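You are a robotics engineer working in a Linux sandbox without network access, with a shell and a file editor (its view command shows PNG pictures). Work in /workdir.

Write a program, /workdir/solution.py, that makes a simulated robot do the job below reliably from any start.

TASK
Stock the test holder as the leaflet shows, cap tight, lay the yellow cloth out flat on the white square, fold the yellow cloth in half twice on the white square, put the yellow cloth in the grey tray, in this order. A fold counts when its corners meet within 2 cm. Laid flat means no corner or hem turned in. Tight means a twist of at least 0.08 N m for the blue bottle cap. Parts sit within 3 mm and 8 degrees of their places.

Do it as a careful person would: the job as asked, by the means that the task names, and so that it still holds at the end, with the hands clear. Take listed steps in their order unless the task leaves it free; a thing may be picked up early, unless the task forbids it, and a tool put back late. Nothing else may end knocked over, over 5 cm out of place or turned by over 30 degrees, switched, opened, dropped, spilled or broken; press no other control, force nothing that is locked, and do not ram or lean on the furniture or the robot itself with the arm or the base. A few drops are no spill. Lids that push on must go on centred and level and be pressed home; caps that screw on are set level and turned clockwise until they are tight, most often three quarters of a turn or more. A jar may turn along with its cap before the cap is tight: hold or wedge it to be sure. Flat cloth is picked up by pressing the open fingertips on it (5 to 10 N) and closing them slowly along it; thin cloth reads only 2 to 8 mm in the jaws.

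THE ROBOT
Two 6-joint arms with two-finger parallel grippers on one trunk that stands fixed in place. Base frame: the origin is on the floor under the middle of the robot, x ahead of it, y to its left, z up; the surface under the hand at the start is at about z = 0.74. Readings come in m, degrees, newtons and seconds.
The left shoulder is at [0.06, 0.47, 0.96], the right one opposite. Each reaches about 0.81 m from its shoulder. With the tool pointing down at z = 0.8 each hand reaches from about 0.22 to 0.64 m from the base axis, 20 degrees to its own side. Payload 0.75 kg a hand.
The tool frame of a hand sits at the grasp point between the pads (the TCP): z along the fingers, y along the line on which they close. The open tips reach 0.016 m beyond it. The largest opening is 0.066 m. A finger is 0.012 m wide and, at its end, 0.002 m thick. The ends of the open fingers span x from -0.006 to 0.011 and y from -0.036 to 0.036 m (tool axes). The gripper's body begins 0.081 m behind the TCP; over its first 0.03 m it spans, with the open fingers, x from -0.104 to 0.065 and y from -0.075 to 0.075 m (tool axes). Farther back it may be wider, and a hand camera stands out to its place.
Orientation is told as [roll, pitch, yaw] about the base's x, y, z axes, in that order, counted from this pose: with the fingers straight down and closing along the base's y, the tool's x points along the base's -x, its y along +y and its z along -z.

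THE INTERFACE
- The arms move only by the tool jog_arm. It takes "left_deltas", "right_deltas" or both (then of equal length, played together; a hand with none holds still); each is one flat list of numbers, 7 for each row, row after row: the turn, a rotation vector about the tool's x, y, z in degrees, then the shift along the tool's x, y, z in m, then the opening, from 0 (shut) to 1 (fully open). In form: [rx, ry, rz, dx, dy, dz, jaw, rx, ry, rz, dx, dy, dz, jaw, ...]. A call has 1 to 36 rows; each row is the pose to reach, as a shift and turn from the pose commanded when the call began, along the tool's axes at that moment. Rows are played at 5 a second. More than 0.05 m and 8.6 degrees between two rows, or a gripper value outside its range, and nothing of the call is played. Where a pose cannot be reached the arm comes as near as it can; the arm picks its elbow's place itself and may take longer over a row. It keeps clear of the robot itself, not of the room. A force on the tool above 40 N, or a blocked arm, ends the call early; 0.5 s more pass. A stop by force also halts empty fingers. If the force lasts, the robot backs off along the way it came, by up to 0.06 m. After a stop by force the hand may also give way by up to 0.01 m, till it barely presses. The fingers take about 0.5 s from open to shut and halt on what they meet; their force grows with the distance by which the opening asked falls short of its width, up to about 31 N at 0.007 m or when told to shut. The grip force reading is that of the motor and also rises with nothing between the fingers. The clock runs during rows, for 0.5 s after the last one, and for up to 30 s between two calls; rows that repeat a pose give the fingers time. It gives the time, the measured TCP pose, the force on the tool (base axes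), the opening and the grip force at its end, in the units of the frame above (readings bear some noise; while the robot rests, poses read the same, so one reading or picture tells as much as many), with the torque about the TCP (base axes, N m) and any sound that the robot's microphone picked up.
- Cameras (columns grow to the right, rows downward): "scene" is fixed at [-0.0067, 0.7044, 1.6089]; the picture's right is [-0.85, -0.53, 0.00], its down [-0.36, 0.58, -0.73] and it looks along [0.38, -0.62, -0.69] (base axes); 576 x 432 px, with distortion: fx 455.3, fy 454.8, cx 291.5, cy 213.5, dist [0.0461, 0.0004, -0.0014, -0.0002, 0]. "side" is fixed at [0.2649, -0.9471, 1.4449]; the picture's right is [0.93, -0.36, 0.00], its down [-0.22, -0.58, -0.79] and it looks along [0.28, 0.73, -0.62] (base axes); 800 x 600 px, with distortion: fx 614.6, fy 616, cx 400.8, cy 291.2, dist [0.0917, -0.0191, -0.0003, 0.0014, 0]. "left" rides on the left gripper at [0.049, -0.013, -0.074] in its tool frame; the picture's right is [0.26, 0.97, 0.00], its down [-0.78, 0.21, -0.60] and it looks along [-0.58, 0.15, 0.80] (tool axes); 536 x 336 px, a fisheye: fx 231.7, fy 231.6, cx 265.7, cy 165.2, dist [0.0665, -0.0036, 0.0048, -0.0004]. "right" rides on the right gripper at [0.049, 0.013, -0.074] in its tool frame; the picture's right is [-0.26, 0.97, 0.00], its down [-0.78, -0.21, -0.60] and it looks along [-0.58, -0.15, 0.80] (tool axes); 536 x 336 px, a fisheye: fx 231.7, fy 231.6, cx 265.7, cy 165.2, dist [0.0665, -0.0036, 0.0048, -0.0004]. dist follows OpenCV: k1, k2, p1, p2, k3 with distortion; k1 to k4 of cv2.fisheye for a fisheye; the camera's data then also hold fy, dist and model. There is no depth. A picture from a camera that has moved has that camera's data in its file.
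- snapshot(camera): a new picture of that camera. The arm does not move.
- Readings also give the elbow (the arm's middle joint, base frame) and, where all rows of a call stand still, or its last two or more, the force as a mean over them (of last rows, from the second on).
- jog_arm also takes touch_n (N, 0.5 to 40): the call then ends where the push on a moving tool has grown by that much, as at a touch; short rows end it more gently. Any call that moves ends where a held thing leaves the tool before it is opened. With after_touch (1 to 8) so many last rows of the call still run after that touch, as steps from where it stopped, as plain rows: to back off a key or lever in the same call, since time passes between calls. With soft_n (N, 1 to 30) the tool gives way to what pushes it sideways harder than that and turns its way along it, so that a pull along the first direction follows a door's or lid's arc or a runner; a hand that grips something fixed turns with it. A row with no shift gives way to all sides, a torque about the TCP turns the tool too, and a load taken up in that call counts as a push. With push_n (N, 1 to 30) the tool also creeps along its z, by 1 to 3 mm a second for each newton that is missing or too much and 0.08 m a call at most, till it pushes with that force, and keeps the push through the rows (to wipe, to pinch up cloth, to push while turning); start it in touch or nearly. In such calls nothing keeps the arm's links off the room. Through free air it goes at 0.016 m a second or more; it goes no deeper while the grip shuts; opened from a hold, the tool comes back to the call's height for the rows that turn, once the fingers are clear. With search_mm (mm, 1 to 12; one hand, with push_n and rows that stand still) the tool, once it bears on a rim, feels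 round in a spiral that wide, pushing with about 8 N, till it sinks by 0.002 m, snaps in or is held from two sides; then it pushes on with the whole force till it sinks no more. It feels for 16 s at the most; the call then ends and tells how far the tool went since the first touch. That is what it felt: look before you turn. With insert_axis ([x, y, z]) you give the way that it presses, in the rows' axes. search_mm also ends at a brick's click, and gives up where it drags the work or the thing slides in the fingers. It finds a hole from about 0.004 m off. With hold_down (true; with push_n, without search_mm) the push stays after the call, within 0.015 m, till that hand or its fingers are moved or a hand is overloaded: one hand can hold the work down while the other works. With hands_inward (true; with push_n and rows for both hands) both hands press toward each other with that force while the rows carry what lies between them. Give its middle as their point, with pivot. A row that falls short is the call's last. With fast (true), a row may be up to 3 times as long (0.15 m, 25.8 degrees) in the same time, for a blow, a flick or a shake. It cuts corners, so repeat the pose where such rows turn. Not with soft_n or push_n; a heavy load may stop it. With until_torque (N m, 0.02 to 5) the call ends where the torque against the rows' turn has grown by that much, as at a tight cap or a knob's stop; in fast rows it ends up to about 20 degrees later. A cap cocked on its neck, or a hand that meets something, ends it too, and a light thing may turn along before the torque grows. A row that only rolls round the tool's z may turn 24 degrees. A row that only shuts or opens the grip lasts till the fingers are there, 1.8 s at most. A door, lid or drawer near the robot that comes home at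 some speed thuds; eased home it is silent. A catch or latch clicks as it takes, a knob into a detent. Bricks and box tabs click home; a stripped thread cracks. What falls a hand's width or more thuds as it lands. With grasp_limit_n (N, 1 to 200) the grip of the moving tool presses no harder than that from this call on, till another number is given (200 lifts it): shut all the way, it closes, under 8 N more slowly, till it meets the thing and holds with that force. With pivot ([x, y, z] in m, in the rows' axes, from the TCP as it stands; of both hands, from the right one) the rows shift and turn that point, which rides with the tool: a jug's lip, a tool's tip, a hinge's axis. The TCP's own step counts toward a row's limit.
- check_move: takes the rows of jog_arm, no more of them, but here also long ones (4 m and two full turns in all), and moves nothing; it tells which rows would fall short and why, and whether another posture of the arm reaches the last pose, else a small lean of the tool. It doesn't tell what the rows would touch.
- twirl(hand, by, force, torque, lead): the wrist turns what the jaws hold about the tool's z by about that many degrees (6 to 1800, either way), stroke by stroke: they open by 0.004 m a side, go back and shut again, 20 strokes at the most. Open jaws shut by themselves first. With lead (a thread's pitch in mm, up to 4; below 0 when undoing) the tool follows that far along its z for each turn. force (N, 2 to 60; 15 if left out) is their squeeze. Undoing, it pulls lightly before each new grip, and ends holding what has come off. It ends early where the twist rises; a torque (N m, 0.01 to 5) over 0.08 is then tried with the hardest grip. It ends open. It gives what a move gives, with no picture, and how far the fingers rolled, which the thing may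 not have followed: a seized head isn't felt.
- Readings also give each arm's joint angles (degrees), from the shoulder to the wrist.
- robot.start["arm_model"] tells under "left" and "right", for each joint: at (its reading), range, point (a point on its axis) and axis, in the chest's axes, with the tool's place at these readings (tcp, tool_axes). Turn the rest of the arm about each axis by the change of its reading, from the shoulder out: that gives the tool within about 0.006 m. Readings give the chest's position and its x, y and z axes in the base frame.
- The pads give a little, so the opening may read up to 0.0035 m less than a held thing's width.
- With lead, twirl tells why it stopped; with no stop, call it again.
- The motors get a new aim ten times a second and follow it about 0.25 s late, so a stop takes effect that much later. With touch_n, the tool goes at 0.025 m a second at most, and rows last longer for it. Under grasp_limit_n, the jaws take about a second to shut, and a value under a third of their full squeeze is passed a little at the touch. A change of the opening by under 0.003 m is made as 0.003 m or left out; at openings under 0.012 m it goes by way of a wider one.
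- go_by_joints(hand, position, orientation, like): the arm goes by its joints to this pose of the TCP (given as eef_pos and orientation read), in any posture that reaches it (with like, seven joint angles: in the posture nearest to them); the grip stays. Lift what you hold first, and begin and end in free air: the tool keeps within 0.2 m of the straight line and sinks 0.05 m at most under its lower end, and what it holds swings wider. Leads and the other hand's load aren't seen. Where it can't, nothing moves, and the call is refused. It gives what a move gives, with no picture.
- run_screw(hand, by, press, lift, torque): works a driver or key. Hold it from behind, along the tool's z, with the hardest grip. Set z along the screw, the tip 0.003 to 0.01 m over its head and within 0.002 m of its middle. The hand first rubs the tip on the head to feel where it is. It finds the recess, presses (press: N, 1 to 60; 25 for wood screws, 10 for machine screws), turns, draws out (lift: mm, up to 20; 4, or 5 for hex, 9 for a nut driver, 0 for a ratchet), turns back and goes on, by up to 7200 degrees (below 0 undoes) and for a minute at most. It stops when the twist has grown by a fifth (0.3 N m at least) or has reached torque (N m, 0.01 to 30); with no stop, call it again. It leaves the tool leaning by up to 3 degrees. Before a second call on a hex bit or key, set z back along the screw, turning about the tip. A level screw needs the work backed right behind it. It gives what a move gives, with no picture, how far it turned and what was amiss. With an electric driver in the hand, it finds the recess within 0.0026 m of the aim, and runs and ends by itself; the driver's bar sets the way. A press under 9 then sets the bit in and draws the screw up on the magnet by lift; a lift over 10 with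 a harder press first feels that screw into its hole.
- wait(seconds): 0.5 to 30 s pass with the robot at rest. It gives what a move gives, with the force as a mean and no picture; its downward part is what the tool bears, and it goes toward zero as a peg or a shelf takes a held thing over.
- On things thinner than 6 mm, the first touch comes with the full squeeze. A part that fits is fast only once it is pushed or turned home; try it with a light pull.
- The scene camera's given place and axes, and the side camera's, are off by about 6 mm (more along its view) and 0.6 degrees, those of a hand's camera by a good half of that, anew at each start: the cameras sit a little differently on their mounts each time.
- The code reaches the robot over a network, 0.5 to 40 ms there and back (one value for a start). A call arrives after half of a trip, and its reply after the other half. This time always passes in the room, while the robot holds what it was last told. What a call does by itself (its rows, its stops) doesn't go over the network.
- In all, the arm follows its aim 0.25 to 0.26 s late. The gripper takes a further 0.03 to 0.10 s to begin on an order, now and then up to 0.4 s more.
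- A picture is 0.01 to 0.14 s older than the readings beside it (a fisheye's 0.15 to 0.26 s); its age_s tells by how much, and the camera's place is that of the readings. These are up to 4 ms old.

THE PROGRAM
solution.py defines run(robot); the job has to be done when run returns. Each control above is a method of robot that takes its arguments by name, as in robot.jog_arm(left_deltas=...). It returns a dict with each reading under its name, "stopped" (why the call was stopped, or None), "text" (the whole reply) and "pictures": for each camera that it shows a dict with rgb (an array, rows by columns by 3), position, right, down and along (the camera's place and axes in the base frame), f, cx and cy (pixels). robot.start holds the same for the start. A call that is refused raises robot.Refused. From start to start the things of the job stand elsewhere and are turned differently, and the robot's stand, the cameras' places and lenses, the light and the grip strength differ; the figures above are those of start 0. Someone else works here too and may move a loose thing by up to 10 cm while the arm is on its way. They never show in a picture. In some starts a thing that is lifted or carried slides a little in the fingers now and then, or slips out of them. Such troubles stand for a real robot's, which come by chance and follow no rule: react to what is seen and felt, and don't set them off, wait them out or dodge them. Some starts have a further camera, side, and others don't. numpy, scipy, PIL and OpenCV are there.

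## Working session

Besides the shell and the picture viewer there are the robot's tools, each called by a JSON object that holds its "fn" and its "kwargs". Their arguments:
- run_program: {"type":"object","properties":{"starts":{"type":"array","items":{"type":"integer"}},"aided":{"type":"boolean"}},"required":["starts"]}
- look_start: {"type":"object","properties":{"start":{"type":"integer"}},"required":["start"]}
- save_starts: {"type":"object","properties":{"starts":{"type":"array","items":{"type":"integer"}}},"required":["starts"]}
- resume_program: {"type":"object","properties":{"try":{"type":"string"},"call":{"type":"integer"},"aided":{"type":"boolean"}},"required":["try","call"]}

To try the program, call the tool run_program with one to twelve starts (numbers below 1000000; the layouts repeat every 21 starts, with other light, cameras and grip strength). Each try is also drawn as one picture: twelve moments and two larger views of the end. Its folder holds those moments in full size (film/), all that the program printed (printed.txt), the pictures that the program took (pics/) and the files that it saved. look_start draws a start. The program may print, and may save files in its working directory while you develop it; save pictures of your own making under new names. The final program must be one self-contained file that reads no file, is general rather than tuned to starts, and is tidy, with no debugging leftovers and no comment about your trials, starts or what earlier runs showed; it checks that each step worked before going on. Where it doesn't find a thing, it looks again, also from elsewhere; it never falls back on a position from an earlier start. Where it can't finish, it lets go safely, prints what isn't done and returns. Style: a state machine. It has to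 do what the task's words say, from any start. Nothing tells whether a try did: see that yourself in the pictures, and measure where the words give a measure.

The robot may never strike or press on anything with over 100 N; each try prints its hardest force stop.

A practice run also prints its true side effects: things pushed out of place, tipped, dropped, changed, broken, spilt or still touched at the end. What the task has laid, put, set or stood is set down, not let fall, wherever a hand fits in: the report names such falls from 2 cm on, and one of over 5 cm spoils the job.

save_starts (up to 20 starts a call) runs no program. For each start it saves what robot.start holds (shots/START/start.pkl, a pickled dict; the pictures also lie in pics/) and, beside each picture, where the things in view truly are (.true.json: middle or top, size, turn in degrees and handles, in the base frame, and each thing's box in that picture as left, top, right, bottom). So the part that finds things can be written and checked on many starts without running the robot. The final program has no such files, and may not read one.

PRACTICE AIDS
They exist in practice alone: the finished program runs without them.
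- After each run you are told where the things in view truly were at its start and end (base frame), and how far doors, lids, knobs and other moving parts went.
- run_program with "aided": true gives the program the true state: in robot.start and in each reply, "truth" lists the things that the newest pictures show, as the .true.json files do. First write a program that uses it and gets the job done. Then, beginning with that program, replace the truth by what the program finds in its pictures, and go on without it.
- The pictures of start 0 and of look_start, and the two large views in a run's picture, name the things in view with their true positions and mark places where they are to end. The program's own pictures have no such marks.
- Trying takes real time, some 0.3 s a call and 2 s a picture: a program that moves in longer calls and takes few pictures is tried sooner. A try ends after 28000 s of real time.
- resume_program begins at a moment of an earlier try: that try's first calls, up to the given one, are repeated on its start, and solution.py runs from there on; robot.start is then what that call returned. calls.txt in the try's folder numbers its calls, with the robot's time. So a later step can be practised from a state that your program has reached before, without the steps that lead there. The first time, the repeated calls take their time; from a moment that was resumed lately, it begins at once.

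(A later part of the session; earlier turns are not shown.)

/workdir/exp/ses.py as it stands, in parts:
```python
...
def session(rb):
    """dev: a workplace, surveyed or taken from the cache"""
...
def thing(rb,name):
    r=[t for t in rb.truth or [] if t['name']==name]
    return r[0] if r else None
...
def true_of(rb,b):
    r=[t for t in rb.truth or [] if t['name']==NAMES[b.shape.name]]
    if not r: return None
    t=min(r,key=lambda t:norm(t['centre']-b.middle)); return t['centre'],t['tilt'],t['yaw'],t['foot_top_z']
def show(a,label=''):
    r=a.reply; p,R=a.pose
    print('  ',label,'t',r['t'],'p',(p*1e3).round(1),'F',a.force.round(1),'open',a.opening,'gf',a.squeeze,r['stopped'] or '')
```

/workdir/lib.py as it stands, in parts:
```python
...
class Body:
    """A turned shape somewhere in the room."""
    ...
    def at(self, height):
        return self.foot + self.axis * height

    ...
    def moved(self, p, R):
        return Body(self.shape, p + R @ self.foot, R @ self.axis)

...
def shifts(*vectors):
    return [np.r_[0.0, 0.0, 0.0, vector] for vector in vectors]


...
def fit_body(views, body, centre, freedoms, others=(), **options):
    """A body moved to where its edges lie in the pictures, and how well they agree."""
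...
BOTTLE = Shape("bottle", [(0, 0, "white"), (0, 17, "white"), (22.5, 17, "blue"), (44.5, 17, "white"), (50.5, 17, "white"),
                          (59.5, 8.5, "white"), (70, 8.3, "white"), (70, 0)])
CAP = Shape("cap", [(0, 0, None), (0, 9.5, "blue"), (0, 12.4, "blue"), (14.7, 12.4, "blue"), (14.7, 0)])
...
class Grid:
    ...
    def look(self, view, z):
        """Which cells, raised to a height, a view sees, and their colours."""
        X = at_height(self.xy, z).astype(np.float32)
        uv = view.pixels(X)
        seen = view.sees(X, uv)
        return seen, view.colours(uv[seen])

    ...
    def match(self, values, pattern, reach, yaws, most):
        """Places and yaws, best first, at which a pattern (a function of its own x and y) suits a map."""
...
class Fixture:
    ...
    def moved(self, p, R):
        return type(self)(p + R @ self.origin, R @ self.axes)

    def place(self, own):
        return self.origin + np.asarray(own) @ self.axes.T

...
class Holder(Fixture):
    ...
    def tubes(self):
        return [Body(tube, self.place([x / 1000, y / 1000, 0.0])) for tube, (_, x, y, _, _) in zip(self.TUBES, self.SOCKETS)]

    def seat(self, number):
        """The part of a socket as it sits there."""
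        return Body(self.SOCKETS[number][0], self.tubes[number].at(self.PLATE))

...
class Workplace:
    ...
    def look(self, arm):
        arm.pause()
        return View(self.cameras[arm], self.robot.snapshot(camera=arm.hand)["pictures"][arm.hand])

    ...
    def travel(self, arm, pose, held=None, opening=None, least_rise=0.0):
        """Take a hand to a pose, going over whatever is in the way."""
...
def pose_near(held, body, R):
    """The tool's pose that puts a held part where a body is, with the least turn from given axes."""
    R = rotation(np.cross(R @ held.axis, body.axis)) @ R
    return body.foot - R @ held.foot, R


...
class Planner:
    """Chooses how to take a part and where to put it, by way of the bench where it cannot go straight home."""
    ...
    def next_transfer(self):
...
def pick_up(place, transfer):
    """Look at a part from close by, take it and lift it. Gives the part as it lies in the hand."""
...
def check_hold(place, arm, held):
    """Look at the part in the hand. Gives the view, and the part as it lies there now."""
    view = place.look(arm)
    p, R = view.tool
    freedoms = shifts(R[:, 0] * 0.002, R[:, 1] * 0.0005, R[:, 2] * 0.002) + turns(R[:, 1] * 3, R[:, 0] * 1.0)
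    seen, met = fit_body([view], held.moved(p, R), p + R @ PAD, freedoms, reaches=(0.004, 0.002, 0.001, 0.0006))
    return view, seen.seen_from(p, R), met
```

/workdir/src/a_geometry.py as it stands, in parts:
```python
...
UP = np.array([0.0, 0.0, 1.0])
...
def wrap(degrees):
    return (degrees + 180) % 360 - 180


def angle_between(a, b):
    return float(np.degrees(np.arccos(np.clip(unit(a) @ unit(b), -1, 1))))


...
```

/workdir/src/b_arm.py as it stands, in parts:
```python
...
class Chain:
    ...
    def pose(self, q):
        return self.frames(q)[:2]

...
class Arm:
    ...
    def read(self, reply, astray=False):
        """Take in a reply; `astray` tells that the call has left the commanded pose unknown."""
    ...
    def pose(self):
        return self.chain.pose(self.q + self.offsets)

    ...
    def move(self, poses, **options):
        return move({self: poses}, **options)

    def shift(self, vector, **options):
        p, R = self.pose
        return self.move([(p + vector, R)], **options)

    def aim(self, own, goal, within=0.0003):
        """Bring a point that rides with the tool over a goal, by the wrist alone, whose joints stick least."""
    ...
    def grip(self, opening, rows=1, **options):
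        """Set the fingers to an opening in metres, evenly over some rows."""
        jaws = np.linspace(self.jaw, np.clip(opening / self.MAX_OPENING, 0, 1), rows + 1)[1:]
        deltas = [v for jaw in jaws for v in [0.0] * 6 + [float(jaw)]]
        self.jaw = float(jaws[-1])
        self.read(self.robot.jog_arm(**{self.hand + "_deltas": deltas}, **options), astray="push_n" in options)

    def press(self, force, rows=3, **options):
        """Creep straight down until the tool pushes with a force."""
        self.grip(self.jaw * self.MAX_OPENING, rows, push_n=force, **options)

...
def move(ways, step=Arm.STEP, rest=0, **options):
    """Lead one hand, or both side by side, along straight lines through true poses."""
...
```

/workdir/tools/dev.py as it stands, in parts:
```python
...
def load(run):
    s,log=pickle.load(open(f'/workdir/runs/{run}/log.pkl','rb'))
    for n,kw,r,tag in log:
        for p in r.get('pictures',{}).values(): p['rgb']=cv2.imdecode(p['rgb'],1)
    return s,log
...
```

```bash
cd /workdir && cat src/g_parts.py exp/rec.py exp/ses.py exp/e3.py tools/build.py tools/dev.py tools/cl.py tools/mont.py; cat exp/e2.py; ls runs cal
```

```text
# ---------------------------------------------------------------- handling the parts

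PAD = np.array([0.003, 0.0, 0.011])
GRIP_HEIGHT = {BOTTLE: 0.038, CAP: 0.008, LOUPE: 0.025, BRUSH: 0.056, CELL: 0.036}


def hold(shape, angle):
    """A part between the pads, in tool axes, with its top turned by an angle from the wrist toward the tool's x."""
    axis = about("y", -angle) @ -UP
    pad = PAD * [shape is not CAP, 1, 1]
    return Body(shape, pad - axis * GRIP_HEIGHT[shape], axis)


def pose_holding(held, body, spin):
    """The tool's pose that puts a held part where a body is, spun about the body's axis by so many degrees."""
    R = frame_around(body.axis) @ about("z", spin) @ frame_around(held.axis).T
    return body.foot - R @ held.foot, R


def pose_near(held, body, R):
    """The tool's pose that puts a held part where a body is, with the least turn from given axes."""
    R = rotation(np.cross(R @ held.axis, body.axis)) @ R
    return body.foot - R @ held.foot, R


class Transfer:
    """One carry of a part: the arm, the tool's poses at both ends, and where the part is to go."""

    def __init__(self, arm, part, target, pick, place):
        self.arm, self.part, self.target, self.pick, self.place = arm, part, target, pick, place


class Planner:
    """Chooses how to take a part and where to put it, by way of the bench where it cannot go straight home."""

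    ANGLES = (0, 15, -15, 30, -30, 45, -45, 55, -55, 70, -70, 90, -90, 110, -110, 125, -125, 135, -135, 150, -150)

    def __init__(self, place, part, goal):
        self.place, self.part, self.goal, self.known = place, part, goal, {}

    def best_pose(self, arm, body, angle):
        """The cost and the tool's pose of the best way to have a part there in a certain hold."""
        if (arm, body, angle) not in self.known:
            self.known[arm, body, angle] = self.search(arm, body, angle)
        return self.known[arm, body, angle]

    def search(self, arm, body, angle):
        held, options = hold(body.shape, angle), []
        opening = 2 * body.shape.radius + (0.008 if body is self.goal else 0.012)
        for spin in range(0, 360, 10):
            p, R = pose_holding(held, body, spin)
            if R[2, 2] > -0.55 or abs(R[2, 1]) > 0.2:
                continue
            tips = p[2] + hand_points(opening)[0][:16] @ R[2]
            p = p + UP * max(self.place.bench + 0.001 - tips.min(), 0.0)
            joints = [arm.joints_for(p + UP * rise, R) for rise in (0.0, 0.05)]
            if all(q is not None for q in joints):
                options.append((max(map(arm.strain, joints)) + 3 * abs(R[2, 1]), (p, R)))
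        if not options:
            return np.inf, None
        poses = [(p + UP * rise, R) for _, (p, R) in options for rise in (0.0, 0.015, 0.035)]
        room = self.place.clearance(poses, opening, without=self.part).reshape(-1, 3).min(1)
        costs = np.where(room > 0.0015, [cost for cost, _ in options] + 2 * ramp(room, 0.009, 0.0015), np.inf)
        return costs.min(), options[np.argmin(costs)][1]

    def transfer(self, source, target):
        """The cost and the best way of one carry."""
        best = np.inf, None
        for arm in self.place.arms:
            if max(arm.distance_to(source.middle), arm.distance_to(target.middle)) > 0.76:
                continue
            for angle in self.ANGLES[:1] if target is self.goal and target.shape is CAP else self.ANGLES:
                leans = [abs(abs(angle) - angle_between(body.axis, UP)) for body in (source, target)]
                cost = sum((lean / 45) ** 2 for lean in leans)
                if max(leans) < 56 and cost < best[0]:
                    ends = []
                    for body in (target, source):
                        more, pose = self.best_pose(arm, body, angle) if cost < best[0] else (np.inf, None)
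                        cost, ends = cost + more, [pose] + ends
                    if cost < best[0]:
                        best = cost, Transfer(arm, source, target, *ends)
        return best

    def free_spots(self):
        """Bare places on the bench, those that suit the arm at the holder first."""
        place, grid = self.place, Grid([0.32, -0.5], [0.62, 0.3], 0.03)
        spots = grid.xy.reshape(-1, 2)
        around = np.vstack([circle(12) * radius for radius in (0.0, 0.018, 0.036, 0.05)])
        free = place.room_at(at_height(spots[:, None] + around[:, :2], place.bench + 0.004), self.part).min(1) > 0.004
        free &= np.abs(place.tray.own(at_height(spots, 0.0))[:, :2]).max(1) > Tray.HALF
        main = min(place.arms, key=lambda arm: arm.distance_to(self.goal.foot))
        reached = np.any([(arm.distance_to(spots) < 0.72) & (arm.distance_to(self.part.middle) < 0.76) for arm in place.arms], 0)
        spots = spots[free & reached]
        cost = np.abs(main.distance_to(spots) - 0.48) + 0.15 * norm(spots - self.part.middle[:2])
        return spots[np.argsort(cost)], main

    def next_transfer(self):
        direct = self.transfer(self.part, self.goal)
        if direct[0] < 4.5:
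            return direct[1]
        spots, main = self.free_spots()
        shape, options, tried = self.part.shape, [(direct[0] - 2, direct[1])], []
        for spot in spots:
            if any(norm(spot - other) < 0.04 for other in tried):
                continue
            tried.append(spot)
            lying = [toward(main.heading_to(spot) + turn) for turn in (180, 140, 220, 90, 270)]
            for axes in ([] if shape is BRUSH else [[UP]]) + ([lying] if self.part.axis[2] < 0.5 else []):
                for axis in axes:
                    target = resting(shape, spot, self.place.bench, axis)
                    cost, first = self.transfer(self.part, target)
                    gain = main.distance_to(self.part.middle) - main.distance_to(spot) + 0.3 * (axis[2] - self.part.axis[2])
                    if first:
                        rest = self.transfer(target, self.goal)[0]
                        options.append((0.5 * cost + (rest if rest < np.inf else 10 - gain if gain > 0.03 else np.inf), first))
            if sum(cost < 10 for cost, _ in options) >= 4 or len(tried) > 14:
                break
        cost, best = min(options, key=lambda option: option[0])
        if cost == np.inf:
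            raise Failed(f"no hand can get at the {shape.name}")
        return best


def pick_up(place, transfer):
    """Look at a part from close by, take it and lift it. Gives the part as it lies in the hand."""
    arm, part, (p, R) = transfer.arm, transfer.part, transfer.pick
    shape = part.shape
    opening = 2 * shape.radius + 0.012
    top = max(part.at(0)[2], part.at(shape.length)[2]) + shape.radius * (abs(part.axis[2]) < 0.5)
    rise = min(max(top + 0.028 - p[2], 0.04), 0.05)
    place.park(place.other(arm))
    place.travel(arm, (p + UP * rise, R), opening=max(opening, 0.04))
    view = place.look(arm)
    others = place.bodies(without=part)
    seen, met = settle([view], part, others)
    if met * colour_fit([view], [seen], hiders=others)[0] < 0.3:
        raise Moved(f"the {shape.name} is not where it was")
    p, R = pose_near(part.seen_from(p, R), seen, R)
    arm.move([(p + UP * rise * 0.6, R)], opening=opening)
    if not arm.move([(p, R)], step=0.015):
        raise Moved(f"something is in the way of the {shape.name}")
    arm.aim(np.zeros(3), p, within=0.0006)
    arm.grip(0.0, rows=3)
    place.loose.remove(part)
    width = 2 * shape.radius_at(GRIP_HEIGHT[shape] - 0.004)
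    if not width - 0.006 < arm.opening < width + 0.004:
        arm.grip(opening)
        raise Moved(f"the fingers did not find the {shape.name}")
    held = seen.seen_from(*arm.pose)
    return Body(shape, held.foot * [1, 0, 1], held.axis * [1, 0, 1])


def check_hold(place, arm, held):
    """Look at the part in the hand. Gives the view, and the part as it lies there now."""
    view = place.look(arm)
    p, R = view.tool
    freedoms = shifts(R[:, 0] * 0.002, R[:, 1] * 0.0005, R[:, 2] * 0.002) + turns(R[:, 1] * 3, R[:, 0] * 1.0)
    seen, met = fit_body([view], held.moved(p, R), p + R @ PAD, freedoms, reaches=(0.004, 0.002, 0.001, 0.0006))
    return view, seen.seen_from(p, R), met
import pickle, traceback
np.set_printoptions(precision=3,suppress=True,linewidth=190)
class Rec:
    """dev only: records all calls"""
    def __init__(s,robot):
        s._r=robot; s.start=robot.start; s.Refused=robot.Refused; s.log=[]; s.tag=''; s.truth=robot.start.get('truth')
    def __getattr__(s,name):
        f=getattr(s._r,name)
        def call(**kw):
            try: r=f(**kw)
            except s.Refused as e:
                s.log.append((name,kw,{'refused':str(e)},s.tag)); raise
            q=dict(r); q['pictures']={c:{k:(cv2.imencode('.png',v)[1] if k=='rgb' else v) for k,v in p.items()} for c,p in r.get('pictures',{}).items()}
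            if name!='snapshot' and not q['pictures']: q.pop('truth',None)
            if r.get('truth'): s.truth=r['truth']
            s.log.append((name,kw,q,s.tag)); return r
        return call
    def save(s): pickle.dump((s.start,s.log),open('log.pkl','wb'))
def run(robot):
    rb=Rec(robot)
    try: main(rb)
    except Exception: traceback.print_exc(file=__import__('sys').stdout)
    finally: rb.save()
import os,re,sys,time
def session(rb):
    """dev: a workplace, surveyed or taken from the cache"""
    sys.stdout=open('out.txt','w',buffering=1)
    st=int(re.search(r'start(\d+)',os.getcwd()).group(1)); f=f'/workdir/cal/w{st}.pkl'
    if os.path.exists(f):
        c=pickle.load(open(f,'rb')); rb.start=c['start']; W=Workplace(rb); W.estimate.x,W.estimate.cov=c['x'],c['cov']; W.calibrated=True
        for a in W.arms: a.offsets=W.estimate[a.hand+' joints']
        W.bench,W.clutter,W.heap=c['bench'],c['clutter'],c['heap']
        W.holder,W.tray,W.square=[k(*v) for k,v in zip((Holder,Tray,Square),c['fix'])]
        W.loose=[Body({s.name:s for s in GRIP_HEIGHT}[n],f_,a_) for n,f_,a_ in c['loose']]
        r=rb.wait(seconds=0.5)
        for a in W.arms: a.read(r,astray=True); a.jaw=float(np.clip(a.opening/0.066,0,1)) if a.squeeze<3 else 0.0
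    else:
        W=Workplace(rb); rb.tag='survey'; W.survey(W.look_round()); rb.tag=''
        s=dict(rb.start)
        pickle.dump(dict(start=s,x=W.estimate.x,cov=W.estimate.cov,bench=W.bench,clutter=W.clutter,heap=W.heap,fix=[(k.origin,k.axes) for k in (W.holder,W.tray,W.square)],loose=[(b.shape.name,b.foot,b.axis) for b in W.loose]),open(f,'wb'))
    print('start',st,'bench',round(W.bench,4),[(b.shape.name,b.middle.round(3).tolist()) for b in W.loose])
    return W
def thing(rb,name):
    r=[t for t in rb.truth or [] if t['name']==name]
    return r[0] if r else None
NAMES={'bottle':'cleaner bottle','loupe':'black loupe','cap':'blue bottle cap','cell':'green test cell','brush':'orange brush'}
def true_of(rb,b):
    r=[t for t in rb.truth or [] if t['name']==NAMES[b.shape.name]]
    if not r: return None
    t=min(r,key=lambda t:norm(t['centre']-b.middle)); return t['centre'],t['tilt'],t['yaw'],t['foot_top_z']
def show(a,label=''):
    r=a.reply; p,R=a.pose
    print('  ',label,'t',r['t'],'p',(p*1e3).round(1),'F',a.force.round(1),'open',a.opening,'gf',a.squeeze,r['stopped'] or '')
def main(rb):
    W=session(rb)
    for k in range(6):
        goal=W.holder.seat(k); tube=W.holder.tubes[k]
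        for attempt in range(3):
            part=min([b for b in W.loose if b.shape is goal.shape],key=lambda b:norm(b.middle-goal.foot))
            t0=time.process_time(); T=Planner(W,part,goal).next_transfer(); a=T.arm
            print(goal.shape.name,a.hand,'direct' if T.target is goal else T.target.middle,'lean',[round(angle_between(x[1][:,2],-UP)) for x in (T.pick,T.place)],'cpu',round(time.process_time()-t0,1))
            rb.tag='pick'; held=pick_up(W,T); show(a,'grip'); print('   held',held.foot*1e3,held.axis)
            rim=tube.at(tube.shape.length) if T.target is goal else T.target.foot
            def over(h): return pose_near(held,Body(goal.shape,rim+UP*h,T.target.axis),T.place[1])
            W.travel(a,over(0.014),held=held,least_rise=0.02)
            rb.tag='hold'; view,h2,met=check_hold(W,a,held); print('   seen',h2.foot*1e3,h2.axis,round(met,2),'true',true_of(rb,h2.moved(*a.pose)),h2.moved(*a.pose).middle); held=h2
            if T.target is goal:
                H,met=W.holder.fit([view],shifts([.002,0,0],[0,.002,0],[0,0,.0005])+turns(UP*.3),others=W.bodies()[:-6]+[held.moved(*view.tool)],reaches=(.003,.0015,.001))
                rim2=H.tubes[k].at(tube.shape.length); print('   holder',(rim2-rim)*1e3,round(met,2)); rim=rim2
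                def err(): return ((held.moved(*a.pose).foot-rim)*1e3).round(1)
                a.move([over(0.005)],step=0.005); print('   over',err(),end=' '); t=a.reply['t']
                a.aim(held.foot,rim); print('aimed',err(),round(a.reply['t']-t,1))
                a.shift(-UP*(held.moved(*a.pose).foot[2]-rim[2]+0.005),step=0.004); print('   in',err(),a.force)
                if err()[2]>-2:
                    a.press(8,search_mm=4,insert_axis=(a.pose[1].T@-UP).tolist()); print('   search',err(),a.force,a.reply['stopped'],[l for l in a.reply['text'].split('\n') if not re.match(r'(t|left_|right_|chest)',l)])
                a.shift(-UP*(held.moved(*a.pose).foot[2]-(rim[2]-tube.shape.length+Holder.PLATE)+0.002),step=0.008); print('   home',err(),a.force,true_of(rb,goal))
            else:
                a.move([over(-0.001)],step=0.006); print('   down',held.moved(*a.pose).foot-rim)
            b=held.moved(*a.pose); a.grip(2*goal.shape.radius+0.008,rows=2); a.shift(UP*0.05,step=0.02)
            rb.tag='check'; view=W.look(a); print('   after',true_of(rb,b),T.target.middle)
            if T.target is goal: W.seated[k]=goal; break
            W.loose.append(T.target)
import sys,glob
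parts=sorted(glob.glob('/workdir/src/[a-y]_*.py'))
txt=''.join(open(p).read() for p in parts)
open('/workdir/lib.py','w').write(txt)
if len(sys.argv)>1:
    txt+='\n'+''.join(open(a).read() for a in sys.argv[1:])
    compile(txt,'solution.py','exec')
    open('/workdir/solution.py','w').write(txt)
import sys,pickle,types,re,time; sys.path.insert(0,'/workdir'); sys.path.insert(0,'/workdir/tools')
from lib import *
from mont import mont
np.set_printoptions(precision=2,suppress=True,linewidth=190)
def base(s):
    rb=types.SimpleNamespace(start=s); A={h:Arm(rb,h) for h in HANDS}; E=Estimate()
    return A,E,{h:Camera(A[h],s['pictures'][h],E) for h in HANDS}
def load(run):
    s,log=pickle.load(open(f'/workdir/runs/{run}/log.pkl','rb'))
    for n,kw,r,tag in log:
        for p in r.get('pictures',{}).values(): p['rgb']=cv2.imdecode(p['rgb'],1)
    return s,log
def views_of(log,A,C):
    V=[]
    for k,(n,kw,r,tag) in enumerate(log):
        if 't' in r:
            for a in A.values(): a.read(r)
        if n=='snapshot' and kw['camera'] in HANDS:
            c=kw['camera']; v=View(C[c],r['pictures'][c]); v.name=c
            v.tag=tag; v.k=k+1; v.truth=r.get('truth'); V.append(v)
    return V
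def start_of(run): return int(re.search(r'start(\d+)',run).group(1))
def cal_views(run):
    s,log=load(run); c=pickle.load(open(f'/workdir/cal/{start_of(run)}.pkl','rb'))
    A,E,C=base(c['start']); E.x,E.cov=c['x'][:24],c['cov'][:24,:24]
    for h in HANDS: A[h].offsets=E[h+' joints']
    return c['start'],A,E,C,views_of(log,A,C)
def crop(v,X,half=0.05,size=300):
    c=v.pixels(X); r=half/norm(np.array(X)-v.t)*v.lens.focal[0]; s=size/2/r
    Mx=np.array([[-s,0,size/2+s*c[0]],[0,-s,size/2+s*c[1]]])
    return cv2.warpAffine(v.rgb[...,::-1],Mx,(size,size),flags=cv2.INTER_CUBIC),lambda uv:-np.asarray(uv)*s+Mx[:,2]
def dots(im,uv,col=(0,0,255),r=1):
    for u in np.reshape(uv,(-1,2)): cv2.circle(im,(int(u[0]*8),int(u[1]*8)),r*8,col,-1,cv2.LINE_AA,3)
SH={'cleaner bottle':BOTTLE,'black loupe':LOUPE,'blue bottle cap':CAP,'green test cell':CELL,'orange brush':BRUSH}
def true_body(t):
    sh=SH[t['name']]; ax=UP if t['tilt']<45 else toward(t['yaw']+90)
    return Body(sh,np.array(t['centre'])-ax*max(t['size'][2],sh.length)/2,ax)
"""montage of crops round the cloth in all snapshots of runs: cl.py out cols size half run..."""
import sys; sys.path.insert(0,'/workdir/tools')
from dev import *
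import re
def cal_views(run):
    s,log=load(run); st=int(re.search(r'start(\d+)',run).group(1)); c=pickle.load(open(f'/workdir/cal/{st}.pkl','rb'))
    A,E,M=base(c['start']); E.x,E.cov,E.slots=c['x'],c['cov'],c['slots']
    for h in HANDS: A[h].offsets=E[h+' joints']
    return views_of(s,log,A,E,M)
if __name__=='__main__':
    ims=[];L=[]
    for run in sys.argv[5:]:
        for v in cal_views(run):
            c=[t for t in v.truth or [] if t['name']=='yellow cloth']
            if not c: continue
            c=c[0]; im,f=crop(v,np.array(c['centre']),float(sys.argv[4]),int(sys.argv[3]))
            for k,p in enumerate(c['own_corners']): cv2.circle(im,tuple(int(a) for a in f(v.pixels(np.array(p)))),2,[(0,0,255),(255,0,0),(255,0,255),(255,255,255)][k],-1)
            ims.append(im); L.append(f"{run[9:]} {v.k} {v.name} {c['lies_open']}")
    mont(ims,int(sys.argv[2]),sys.argv[1],labels=L)
import sys, cv2, numpy as np
def mont(files, cols, out, scale=1.0, labels=None):
    ims=[cv2.imread(f) if isinstance(f,str) else f for f in files]
    ims=[cv2.resize(i,None,fx=scale,fy=scale,interpolation=cv2.INTER_AREA if scale<1 else cv2.INTER_CUBIC) for i in ims]
    h=max(i.shape[0] for i in ims); w=max(i.shape[1] for i in ims)
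    rows=(len(ims)+cols-1)//cols
    M=np.zeros((rows*h,cols*w,3),np.uint8)
    for k,i in enumerate(ims):
        r,c=divmod(k,cols); M[r*h:r*h+i.shape[0],c*w:c*w+i.shape[1]]=i
        lab=labels[k] if labels else (files[k].split('/')[-1][:-4] if isinstance(files[k],str) else str(k))
        cv2.putText(M,lab,(c*w+3,r*h+14),cv2.FONT_HERSHEY_SIMPLEX,0.45,(0,0,255),1)
    cv2.imwrite(out,M)
if __name__=='__main__':
    mont(sys.argv[4:],int(sys.argv[2]),sys.argv[1],float(sys.argv[3]))
def main(rb):
    st,A,E,M=session(rb)
    L,a=A['left'],A['right']
    P=np.array([0.40,-0.10,0.93])
    L.swing([0.36,0.16,0.97],tool_axes(-75,50))
    rb.tag='shape'
    a.grip(0.04)
    for roll in range(-165,166,30):
        a.swing(P,tool_axes(45,0,roll)); a.pause(0.5); rb.snapshot(camera='left')
    park(L); rb.tag='fingers'
    a.swing([0.45,0.0,0.88],tool_axes(50,15,-20))
    for o in (0.066,0.05,0.034,0.025,0.014,0.0):
        a.grip(o); a.pause(0.5); rb.snapshot(camera='right')
cal:
21.pkl
26.pkl
3.pkl
31.pkl
37.pkl
7.pkl
w21.pkl
w26.pkl
w3.pkl

runs:
003_start0
004_start0
004_start4
005_start2
006_start21
006_start26
006_start3
006_start31
006_start37
006_start7
007_start21
007_start26
007_start3
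008_start21
008_start26
009_start21
009_start26
010_start21
010_start26
010_start37
011_start21
012_start21
012_start26
012_start3
```

View /workdir/start0/pics/000_scene.png

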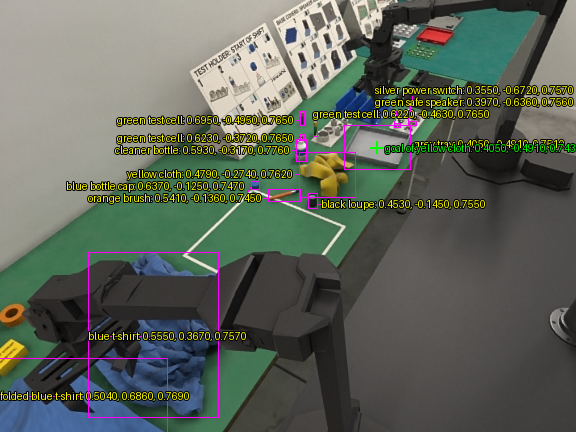

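```bash
cd /workdir && for s in 3 21 26; do tail -2 runs/012_start$s/calls.txt | cut -c1-200; head -1 runs/012_start$s/out.txt; done; ls runs/012_start3; python3 - <<'E'
import json,glob
f=sorted(glob.glob('shots/3/*scene*.true.json')+glob.glob('shots/3/pics/*scene*.true.json'))
print(f)
d=json.load(open(f[0]))
for t in (d if isinstance(d,list) else d['things']):
    if any(k in t['name'] for k in ('cap','bottle','yellow cloth','tray')): print(t)
E
```

```text
187 223.2 s wait
188 223.3 s snapshot
start 3 bench 0.7377 [('cap', [0.582, -0.198, 0.744]), ('cell', [0.671, -0.416, 0.761]), ('cell', [0.581, -0.28, 0.761]), ('cell', [0.496, -0.256, 0.762]), ('loupe', [0.511, -0.117, 0.752]), ('brush', [0.586, -0.105, 0.742]), ('bottle', [0.45, -0.084, 0.774])]
212 259.6 s wait
213 259.6 s snapshot
start 21 bench 0.744 [('cell', [0.693, -0.491, 0.769]), ('cell', [0.62, -0.368, 0.768]), ('bottle', [0.589, -0.313, 0.78]), ('cap', [0.632, -0.121, 0.751]), ('brush', [0.536, -0.132, 0.749]), ('loupe', [0.449, -0.142, 0.758]), ('cell', [0.619, -0.459, 0.769])]
194 245.2 s wait
195 245.2 s snapshot
start 26 bench 0.7397 [('bottle', [0.639, -0.377, 0.776]), ('cell', [0.517, -0.21, 0.764]), ('cell', [0.659, -0.325, 0.763]), ('cap', [0.663, -0.198, 0.746]), ('cell', [0.542, -0.359, 0.764]), ('brush', [0.565, -0.128, 0.746]), ('loupe', [0.618, -0.501, 0.755])]
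calls.txt
film
film.png
log.pkl
out.txt
pics
printed.txt
solution.py
['shots/3/pics/000_scene.true.json']
{'name': 'cleaner bottle', 'centre': [0.45, -0.081, 0.776], 'size': [0.034, 0.034, 0.072], 'yaw': -176.0, 'tilt': 0, 'foot_top_z': [0.74, 0.812], 'box': [253, 152, 271, 188]}
{'name': 'blue bottle cap', 'centre': [0.584, -0.194, 0.747], 'size': [0.025, 0.025, 0.015], 'yaw': -2.0, 'tilt': 0, 'foot_top_z': [0.74, 0.755], 'box': [337, 193, 351, 207]}
{'name': 'yellow cloth', 'centre': [0.344, -0.179, 0.759], 'corners': [[0.269, -0.196, 0.741], [0.378, -0.25, 0.769], [0.437, -0.187, 0.748], [0.289, -0.104, 0.759]], 'top_z': 0.789, 'own_corners': [[0.311, -0.104, 0.741], [0.269, -0.196, 0.741], [0.311, -0.248, 0.742], [0.42, -0.181, 0.741]], 'lies_open': 0.27, 'box': [180, 191, 272, 255]}
{'name': 'grey tray', 'top': [0.382, -0.415, 0.743], 'size': [0.167, 0.167], 'yaw': -89.0}
{'name': 'grey tray', 'centre': [0.382, -0.415, 0.751], 'size': [0.175, 0.175, 0.022], 'yaw': -89.0, 'tilt': 0, 'foot_top_z': [0.74, 0.762], 'box': [214, 258, 357, 384]}
```

```bash
cd /workdir && cat > exp/e4.py <<'E'
def extra(a): return [l for l in a.reply['text'].split('\n') if not re.match(r'(t:|left_|right_|chest)',l)]
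def main(rb):
    W=session(rb)
    W.loose=[b for b in W.loose if b.shape is CAP]; W.seated={k:W.holder.seat(k) for k in range(6)}
    bottle=W.seated[0]
    goal=Body(CAP,bottle.at(0.066))
    for attempt in range(3):
        part=W.loose[0]
        T=Planner(W,part,goal).next_transfer(); a=T.arm
        print(goal.shape.name,a.hand,'direct' if T.target is goal else T.target.middle,'lean',[round(angle_between(x[1][:,2],-UP)) for x in (T.pick,T.place)])
        rb.tag='pick'; held=pick_up(W,T); show(a,'grip'); print('   held',held.foot*1e3,held.axis)
        rim=bottle.at(BOTTLE.length) if T.target is goal else T.target.foot
        def over(h): return pose_near(held,Body(goal.shape,rim+UP*h,T.target.axis),T.place[1])
        W.travel(a,over(0.016),held=held,least_rise=0.02)
        rb.tag='hold'; view,h2,met=check_hold(W,a,held); print('   seen',h2.foot*1e3,h2.axis,round(met,2),'true',true_of(rb,h2.moved(*a.pose)),h2.moved(*a.pose).middle); held=h2
        if T.target is goal:
            b2,met=fit_body([view],bottle,rim,shifts([.002,0,0],[0,.002,0],[0,0,.0005]),others=[held.moved(*view.tool)]+W.holder.tubes[:1],reaches=(.003,.0015,.001))
            print('   bottle',(b2.at(.07)-rim)*1e3,met,true_of(rb,b2),b2.middle); rim=b2.at(.07)
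            def err(): return ((held.moved(*a.pose).foot-rim)*1e3).round(1)
            a.move([over(0.005)],step=0.005); print('   over',err(),end=' '); t=a.reply['t']
            a.aim(held.foot,rim); print('aimed',err(),round(a.reply['t']-t,1))
            a.shift(-UP*(held.moved(*a.pose).foot[2]-rim[2]+0.002),step=0.004); print('   in',err(),a.force)
            a.press(5); print('   press',err(),a.force,true_of(rb,held.moved(*a.pose)),true_of(rb,b2),extra(a))
            view=W.look(a)
            for k in range(3):
                r=rb.twirl(hand=a.hand,by=360,force=20,torque=0.15,lead=2.5); a.read(r,astray=True); print('   twirl',r['t'],err(),a.force,r[a.hand+'_torque'],a.opening,extra(a))
                view=W.look(a); print([t for t in rb.truth if t['name'] in ('blue bottle cap','cleaner bottle')])
            a.jaw=a.opening/0.066; a.grip(0.04); a.shift(UP*0.05,step=0.02); W.look(a)
            break
        else:
            a.move([over(-0.001)],step=0.006); print('   down',held.moved(*a.pose).foot-rim)
            b=held.moved(*a.pose); a.grip(2*goal.shape.radius+0.008,rows=2); a.shift(UP*0.05,step=0.02)
            W.loose.append(T.target)
E
python3 tools/build.py exp/rec.py exp/ses.py exp/e4.py
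```

```text
(no output)
```

{"fn": "resume_program", "kwargs": {"try": "012_start3", "call": 188, "aided": true}}

```text
start 3: the program ran to its end; ended at 450 s after 34 calls; force stops 0; side effects: none; picture: runs/013_start3/film.png
truly, at the start (base frame, m): cleaner bottle middle [0.45, -0.081, 0.776], turned -176.0 degrees; black loupe middle [0.512, -0.114, 0.755], turned 139.0 degrees; orange brush middle [0.586, -0.102, 0.745], turned 160.0 degrees; green test cell middle [0.583, -0.276, 0.765], turned -158.0 degrees; green test cell middle [0.673, -0.412, 0.765], turned 40.0 degrees; green test cell middle [0.497, -0.253, 0.765], turned -17.0 degrees; blue bottle cap middle [0.584, -0.194, 0.747], turned -2.0 degrees; yellow cloth middle [0.344, -0.179, 0.759], its own corners [[0.311, -0.104, 0.741], [0.269, -0.196, 0.741], [0.311, -0.248, 0.742], [0.42, -0.181, 0.741]], 27% lying open; white square top [0.435, 0.09, 0.74], turned -90.0 degrees; grey tray top [0.382, -0.415, 0.743], turned -89.0 degrees; grey tray middle [0.382, -0.415, 0.751], turned -89.0 degrees; green safe speaker middle [0.347, -0.586, 0.756], turned -90.0 degrees; silver power switch middle [0.305, -0.586, 0.757], turned -90.0 degrees; green safe speaker middle [0.347, -0.622, 0.756], turned -90.0 degrees; silver power switch middle [0.305, -0.622, 0.757], turned -90.0 degrees; green safe speaker middle [0.347, -0.658, 0.756], turned -90.0 degrees
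truly, at the end (base frame, m): cleaner bottle middle [0.532, -0.393, 0.782], turned 87.0 degrees; black loupe middle [0.537, -0.442, 0.761], turned 68.0 degrees; orange brush middle [0.501, -0.441, 0.794], turned -84.0 degrees; green test cell middle [0.541, -0.491, 0.771], turned -177.0 degrees; green test cell middle [0.51, -0.475, 0.771], turned -112.0 degrees; green test cell middle [0.509, -0.509, 0.771], turned -106.0 degrees; blue bottle cap middle [0.532, -0.393, 0.818], turned 157.0 degrees; yellow cloth middle [0.344, -0.179, 0.759], its own corners [[0.311, -0.104, 0.741], [0.269, -0.196, 0.741], [0.311, -0.248, 0.742], [0.42, -0.181, 0.741]], 27% lying open; white square top [0.435, 0.09, 0.74], turned -90.0 degrees; grey tray top [0.382, -0.415, 0.743], turned -89.0 degrees; grey tray middle [0.382, -0.415, 0.751], turned -89.0 degrees; green safe speaker middle [0.347, -0.586, 0.756], turned -90.0 degrees; leaflet middle [0.809, -0.295, 0.873], turned -88.0 degrees; green safe speaker middle [0.347, -0.622, 0.756], turned -90.0 degrees; silver power switch middle [0.305, -0.586, 0.757], turned -90.0 degrees; blue t-shirt middle [0.505, 0.417, 0.757], its own corners (two of the hem, then the upper outer ends) [[0.35, 0.239, 0.767], [0.602, 0.361, 0.796], [0.644, 0.41, 0.799], [0.304, 0.541, 0.744]], the middle of its top edge [0.587, 0.537, 0.757], 30% lying open
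```

```bash
cd /workdir && cat runs/013_start3/out.txt; cat runs/013_start3/printed.txt | tail; ls runs/013_start3/pics | tail -20
```

```text
start 3 bench 0.7377 [('cap', [0.582, -0.198, 0.744]), ('cell', [0.671, -0.416, 0.761]), ('cell', [0.581, -0.28, 0.761]), ('cell', [0.496, -0.256, 0.762]), ('loupe', [0.511, -0.117, 0.752]), ('brush', [0.586, -0.105, 0.742]), ('bottle', [0.45, -0.084, 0.774])]
cap right direct lean [0, 0]
   grip t 234.2 p [ 582.  -198.   753.9] F [-1.9 -0.5  2.2] open 0.0237 gf 33.0 
   held [-0.11   0.    16.876] [ 0.004  0.    -1.   ]
   seen [-0.617  0.089 17.805] [ 0.002  0.002 -1.   ] 0.55 true ([0.533, -0.394, 0.839], 0, -21.0, [0.831, 0.846]) [ 0.531 -0.397  0.835]
   bottle [0.264 0.703 0.07 ] 0.646551724137931 ([0.531, -0.393, 0.782], 0, 154.0, [0.746, 0.818]) [ 0.529 -0.396  0.777]
   over [ 1.3 -0.9  6.2] aimed [-0.4 -1.2  4. ] 2.8
   in [ 0.5 -1.  -0.1] [ 0.2 -0.8  3.3]
   press [ 0.4 -0.8 -4.6] [0.8  0.   3.43] ([0.531, -0.393, 0.819], 0, -21.0, [0.812, 0.827]) ([0.531, -0.393, 0.782], 0, 154.0, [0.746, 0.818]) ["right joints allow a turn about the tool's z of: [170.0, -170.0]"]
   twirl 312.8 [ -0.2   0.5 -13.9] [2.95 0.05 1.44] [-0.03, -0.03, 0.07] 0.0659 ['fingers rolled: 153.0', 'strokes: 5']
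[{'name': 'cleaner bottle', 'centre': [0.53, -0.393, 0.782], 'size': [0.034, 0.034, 0.072], 'yaw': 118.0, 'tilt': 0, 'foot_top_z': [0.746, 0.818]}, {'name': 'blue bottle cap', 'centre': [0.53, -0.393, 0.818], 'size': [0.025, 0.025, 0.015], 'yaw': -172.0, 'tilt': 0, 'foot_top_z': [0.811, 0.826]}]
   twirl 383.4 [  1.1   1.7 -29.5] [-1.83 -0.02  0.33] [-0.02, -0.08, -0.06] 0.0659 ['fingers rolled: 20.0', 'strokes: 2', 'stopped: the twist at the wrist rose to the torque asked for']
[{'name': 'cleaner bottle', 'centre': [0.531, -0.393, 0.782], 'size': [0.034, 0.034, 0.072], 'yaw': 96.0, 'tilt': 0, 'foot_top_z': [0.746, 0.818]}, {'name': 'blue bottle cap', 'centre': [0.531, -0.393, 0.818], 'size': [0.025, 0.025, 0.015], 'yaw': 166.0, 'tilt': 0, 'foot_top_z': [0.811, 0.826]}]
   twirl 445.3 [ -0.4   4.9 -56.4] [-1.06  1.1   2.71] [-0.08, 0.05, 0.03] 0.0657 ['fingers rolled: 10.0', 'strokes: 3']
[{'name': 'cleaner bottle', 'centre': [0.532, -0.393, 0.782], 'size': [0.034, 0.034, 0.072], 'yaw': 87.0, 'tilt': 0, 'foot_top_z': [0.746, 0.818]}, {'name': 'blue bottle cap', 'centre': [0.532, -0.393, 0.818], 'size': [0.025, 0.025, 0.015], 'yaw': 157.0, 'tilt': 0, 'foot_top_z': [0.811, 0.826]}]
215_right.json
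215_right.png
221_right.json
221_right.png
228_right.json
228_right.png
238_right.json
238_right.png
242_right.json
242_right.png
246_right.json
246_right.png
250_right.json
250_right.png
254_right.json
254_right.png
```

```bash
cd /workdir && sed -n 222,245p runs/013_start3/calls.txt | cut -c1-150; cat > exp/e5.py <<'E'
def extra(a): return [l for l in a.reply['text'].split('\n') if not re.match(r'(t:|left_|right_|chest)',l)]
def main(rb):
    W=session(rb); a=W.arms[1]; W.look(a)
    def state(l):
        c,b=thing(rb,'blue bottle cap'),thing(rb,'cleaner bottle')
        print(l,a.reply['t'],'roll',round(np.degrees(a.q[5]),1),'z',round(a.pose[0][2]*1e3,1),'F',a.force,'T',a.reply['right_torque'],'cap',c['yaw'],c['foot_top_z'],c['tilt'],'bottle',b['yaw'],b['centre'],'rel',wrap(c['yaw']-b['yaw']),a.opening,a.reply['stopped'])
    def roll(by,jaw=0.0,**kw):
        n=int(np.ceil(abs(by)/20))
        a.read(rb.jog_arm(right_deltas=[v for k in range(n) for v in [0,0,by*(k+1)/n,0,0,0,jaw]],**kw),astray=True)
    state('start')
    for k in range(4):
        roll(40,push_n=6,until_torque=0.15); state('turn')
    a.grip(0.034); state('open'); roll(-320,jaw=0.034/0.066); state('back'); a.grip(0.0); state('shut')
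    for k in range(4):
        roll(40,push_n=6,until_torque=0.15); state('turn6')
    for k in range(4):
        roll(40,push_n=20,until_torque=0.15); state('turn20')
    a.grip(0.04); state('open'); a.shift(UP*0.05,step=0.02); W.look(a); state('end')
E
python3 tools/build.py exp/rec.py exp/ses.py exp/e5.py
```

```text
222 450.0 s snapshot
```

```bash
cd /workdir && tail -36 runs/013_start3/calls.txt | cut -c1-150
```

```text
187 223.2 s wait
188 223.3 s snapshot
189 224.3 s wait
190 225.2 s go_by_joints
191 228.5 s jog_arm
192 229.5 s wait
193 229.5 s snapshot
194 230.8 s jog_arm
195 231.7 s jog_arm
196 232.4 s jog_arm
197 234.2 s jog_arm
198 236.7 s jog_arm
199 237.7 s wait
200 237.7 s snapshot
201 239.0 s jog_arm
202 239.7 s jog_arm
203 240.4 s jog_arm
204 241.1 s jog_arm
205 241.8 s jog_arm
206 242.8 s jog_arm
207 243.9 s jog_arm
208 244.9 s wait
209 244.9 s snapshot
210 312.8 s twirl
211 313.8 s wait
212 313.8 s snapshot
213 383.4 s twirl
214 384.4 s wait
215 384.4 s snapshot
216 445.3 s twirl
217 446.3 s wait
218 446.3 s snapshot
219 447.3 s jog_arm
220 448.9 s jog_arm
221 450.0 s wait
222 450.0 s snapshot
```

{"fn": "resume_program", "kwargs": {"try": "013_start3", "call": 207, "aided": true}}

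```text
start 3: the program ran to its end; ended at 265 s after 22 calls; force stops 0; side effects: none; picture: runs/014_start3/film.png
truly, at the start (base frame, m): cleaner bottle middle [0.45, -0.081, 0.776], turned -176.0 degrees; black loupe middle [0.512, -0.114, 0.755], turned 139.0 degrees; orange brush middle [0.586, -0.102, 0.745], turned 160.0 degrees; green test cell middle [0.583, -0.276, 0.765], turned -158.0 degrees; green test cell middle [0.673, -0.412, 0.765], turned 40.0 degrees; green test cell middle [0.497, -0.253, 0.765], turned -17.0 degrees; blue bottle cap middle [0.584, -0.194, 0.747], turned -2.0 degrees; yellow cloth middle [0.344, -0.179, 0.759], its own corners [[0.311, -0.104, 0.741], [0.269, -0.196, 0.741], [0.311, -0.248, 0.742], [0.42, -0.181, 0.741]], 27% lying open; white square top [0.435, 0.09, 0.74], turned -90.0 degrees; grey tray top [0.382, -0.415, 0.743], turned -89.0 degrees; grey tray middle [0.382, -0.415, 0.751], turned -89.0 degrees; green safe speaker middle [0.347, -0.586, 0.756], turned -90.0 degrees; silver power switch middle [0.305, -0.586, 0.757], turned -90.0 degrees; green safe speaker middle [0.347, -0.622, 0.756], turned -90.0 degrees; silver power switch middle [0.305, -0.622, 0.757], turned -90.0 degrees; green safe speaker middle [0.347, -0.658, 0.756], turned -90.0 degrees
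truly, at the end (base frame, m): cleaner bottle middle [0.531, -0.393, 0.782], turned -117.0 degrees; black loupe middle [0.537, -0.441, 0.761], turned 60.0 degrees; orange brush middle [0.501, -0.441, 0.794], turned -84.0 degrees; green test cell middle [0.541, -0.491, 0.771], turned -177.0 degrees; green test cell middle [0.51, -0.475, 0.771], turned -112.0 degrees; green test cell middle [0.509, -0.509, 0.771], turned -106.0 degrees; blue bottle cap middle [0.531, -0.393, 0.818], turned -133.0 degrees; yellow cloth middle [0.344, -0.179, 0.759], its own corners [[0.311, -0.104, 0.741], [0.269, -0.196, 0.741], [0.311, -0.248, 0.742], [0.42, -0.181, 0.741]], 27% lying open; white square top [0.435, 0.09, 0.74], turned -90.0 degrees; grey tray top [0.382, -0.415, 0.743], turned -89.0 degrees; grey tray middle [0.382, -0.415, 0.751], turned -89.0 degrees; green safe speaker middle [0.347, -0.586, 0.756], turned -90.0 degrees; leaflet middle [0.809, -0.295, 0.873], turned -88.0 degrees; green safe speaker middle [0.347, -0.622, 0.756], turned -90.0 degrees; blue t-shirt middle [0.505, 0.417, 0.757], its own corners (two of the hem, then the upper outer ends) [[0.35, 0.239, 0.767], [0.602, 0.361, 0.796], [0.644, 0.41, 0.799], [0.304, 0.541, 0.744]], the middle of its top edge [0.587, 0.537, 0.757], 30% lying open; silver power switch middle [0.305, -0.586, 0.757], turned -90.0 degrees
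```

```bash
cd /workdir && cat runs/014_start3/out.txt
```

```text
start 3 bench 0.7377 [('cap', [0.582, -0.198, 0.744]), ('cell', [0.671, -0.416, 0.761]), ('cell', [0.581, -0.28, 0.761]), ('cell', [0.496, -0.256, 0.762]), ('loupe', [0.511, -0.117, 0.752]), ('brush', [0.586, -0.105, 0.742]), ('bottle', [0.45, -0.084, 0.774])]
start 245.9 roll -2.5 z 825.4 F [ 1.5  -0.37  4.91] T [-0.02, 0.18, -0.03] cap -21.0 [0.812, 0.827] 0 bottle 154.0 [0.531, -0.393, 0.782] rel -175.0 0.0237 None
turn 246.8 roll 36.5 z 825.1 F [-2.  -1.5  6.9] T [-0.11, 0.1, 0.13] cap -59.0 [0.811, 0.826] 0 bottle 151.0 [0.531, -0.393, 0.782] rel 150.0 0.0237 None
turn 247.8 roll 76.8 z 824.7 F [-2.7  0.   8.2] T [0.02, 0.23, 0.08] cap -100.0 [0.811, 0.826] 0 bottle 151.0 [0.531, -0.393, 0.782] rel 109.0 0.0237 None
turn 248.7 roll 116.8 z 824.4 F [-2.7 -1.1  8.4] T [0.01, 0.2, 0.12] cap -140.0 [0.811, 0.826] 0 bottle 151.0 [0.531, -0.393, 0.782] rel 69.0 0.0237 None
turn 249.6 roll 156.9 z 824.1 F [-0.2 -0.6  7.2] T [0.07, 0.32, 0.06] cap -180.0 [0.81, 0.826] 0 bottle 150.0 [0.531, -0.393, 0.782] rel 30.0 0.0237 None
open 250.3 roll 157.2 z 819.9 F [ 1.24 -0.19  3.45] T [-0.03, 0.04, -0.01] cap -180.0 [0.81, 0.825] 0 bottle 150.0 [0.532, -0.393, 0.782] rel 30.0 0.0337 None
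back 254.0 roll -161.7 z 817.4 F [0.4 0.6 0.9] T [0.0, 0.02, -0.06] cap -180.0 [0.81, 0.825] 0 bottle 150.0 [0.532, -0.393, 0.782] rel 30.0 0.0337 None
shut 254.9 roll -162.4 z 817.4 F [0.95 0.29 1.7 ] T [0.03, 0.12, -0.09] cap -180.0 [0.81, 0.825] 0 bottle 150.0 [0.532, -0.393, 0.782] rel 30.0 0.0232 None
turn6 255.8 roll -123.2 z 817.0 F [-3.1  0.   7.7] T [0.02, 0.02, 0.14] cap 141.0 [0.81, 0.825] 0 bottle 116.0 [0.532, -0.393, 0.782] rel 25.0 0.0234 None
turn6 256.8 roll -83.4 z 817.3 F [-4.7 -0.6  6.7] T [-0.01, 0.03, 0.15] cap 101.0 [0.81, 0.825] 1 bottle 81.0 [0.531, -0.394, 0.782] rel 20.0 0.0232 None
turn6 257.7 roll -43.1 z 817.4 F [-0.9  0.3  7.5] T [-0.01, 0.22, 0.11] cap 61.0 [0.81, 0.826] 1 bottle 43.0 [0.531, -0.394, 0.782] rel 18.0 0.0232 None
turn6 258.6 roll -3.4 z 817.3 F [-3.4 -1.3  6.7] T [0.06, 0.0, 0.14] cap 21.0 [0.81, 0.826] 1 bottle 6.0 [0.53, -0.393, 0.782] rel 15.0 0.0232 None
turn20 259.5 roll 36.6 z 816.6 F [-7.2 -2.4 20. ] T [-0.07, 0.19, 0.16] cap -18.0 [0.81, 0.825] 0 bottle -27.0 [0.532, -0.392, 0.782] rel 9.0 0.0234 None
turn20 260.4 roll 76.3 z 816.5 F [-7.5 -4.2 24.5] T [-0.35, 0.28, 0.33] cap -57.0 [0.81, 0.825] 1 bottle -48.0 [0.532, -0.393, 0.782] rel -9.0 0.0234 None
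turn20 261.3 roll 116.2 z 816.1 F [-8.6 -3.5 23.3] T [-0.08, 0.35, 0.37] cap -93.0 [0.81, 0.825] 1 bottle -79.0 [0.532, -0.392, 0.782] rel -14.0 0.0232 None
turn20 262.2 roll 156.4 z 816.8 F [-5.8 -1.9 21.1] T [0.05, 0.53, 0.33] cap -133.0 [0.81, 0.826] 3 bottle -117.0 [0.532, -0.392, 0.782] rel -16.0 0.0231 None
open 263.1 roll 157.3 z 804.7 F [-0.85 -0.78  7.28] T [0.05, -0.02, 0.08] cap -133.0 [0.81, 0.825] 0 bottle -117.0 [0.531, -0.393, 0.782] rel -16.0 0.04 None
end 265.2 roll 157.8 z 833.7 F [-0.3  -0.35 -4.24] T [-0.05, -0.09, 0.06] cap -133.0 [0.81, 0.825] 0 bottle -117.0 [0.531, -0.393, 0.782] rel -16.0 0.04 None
```

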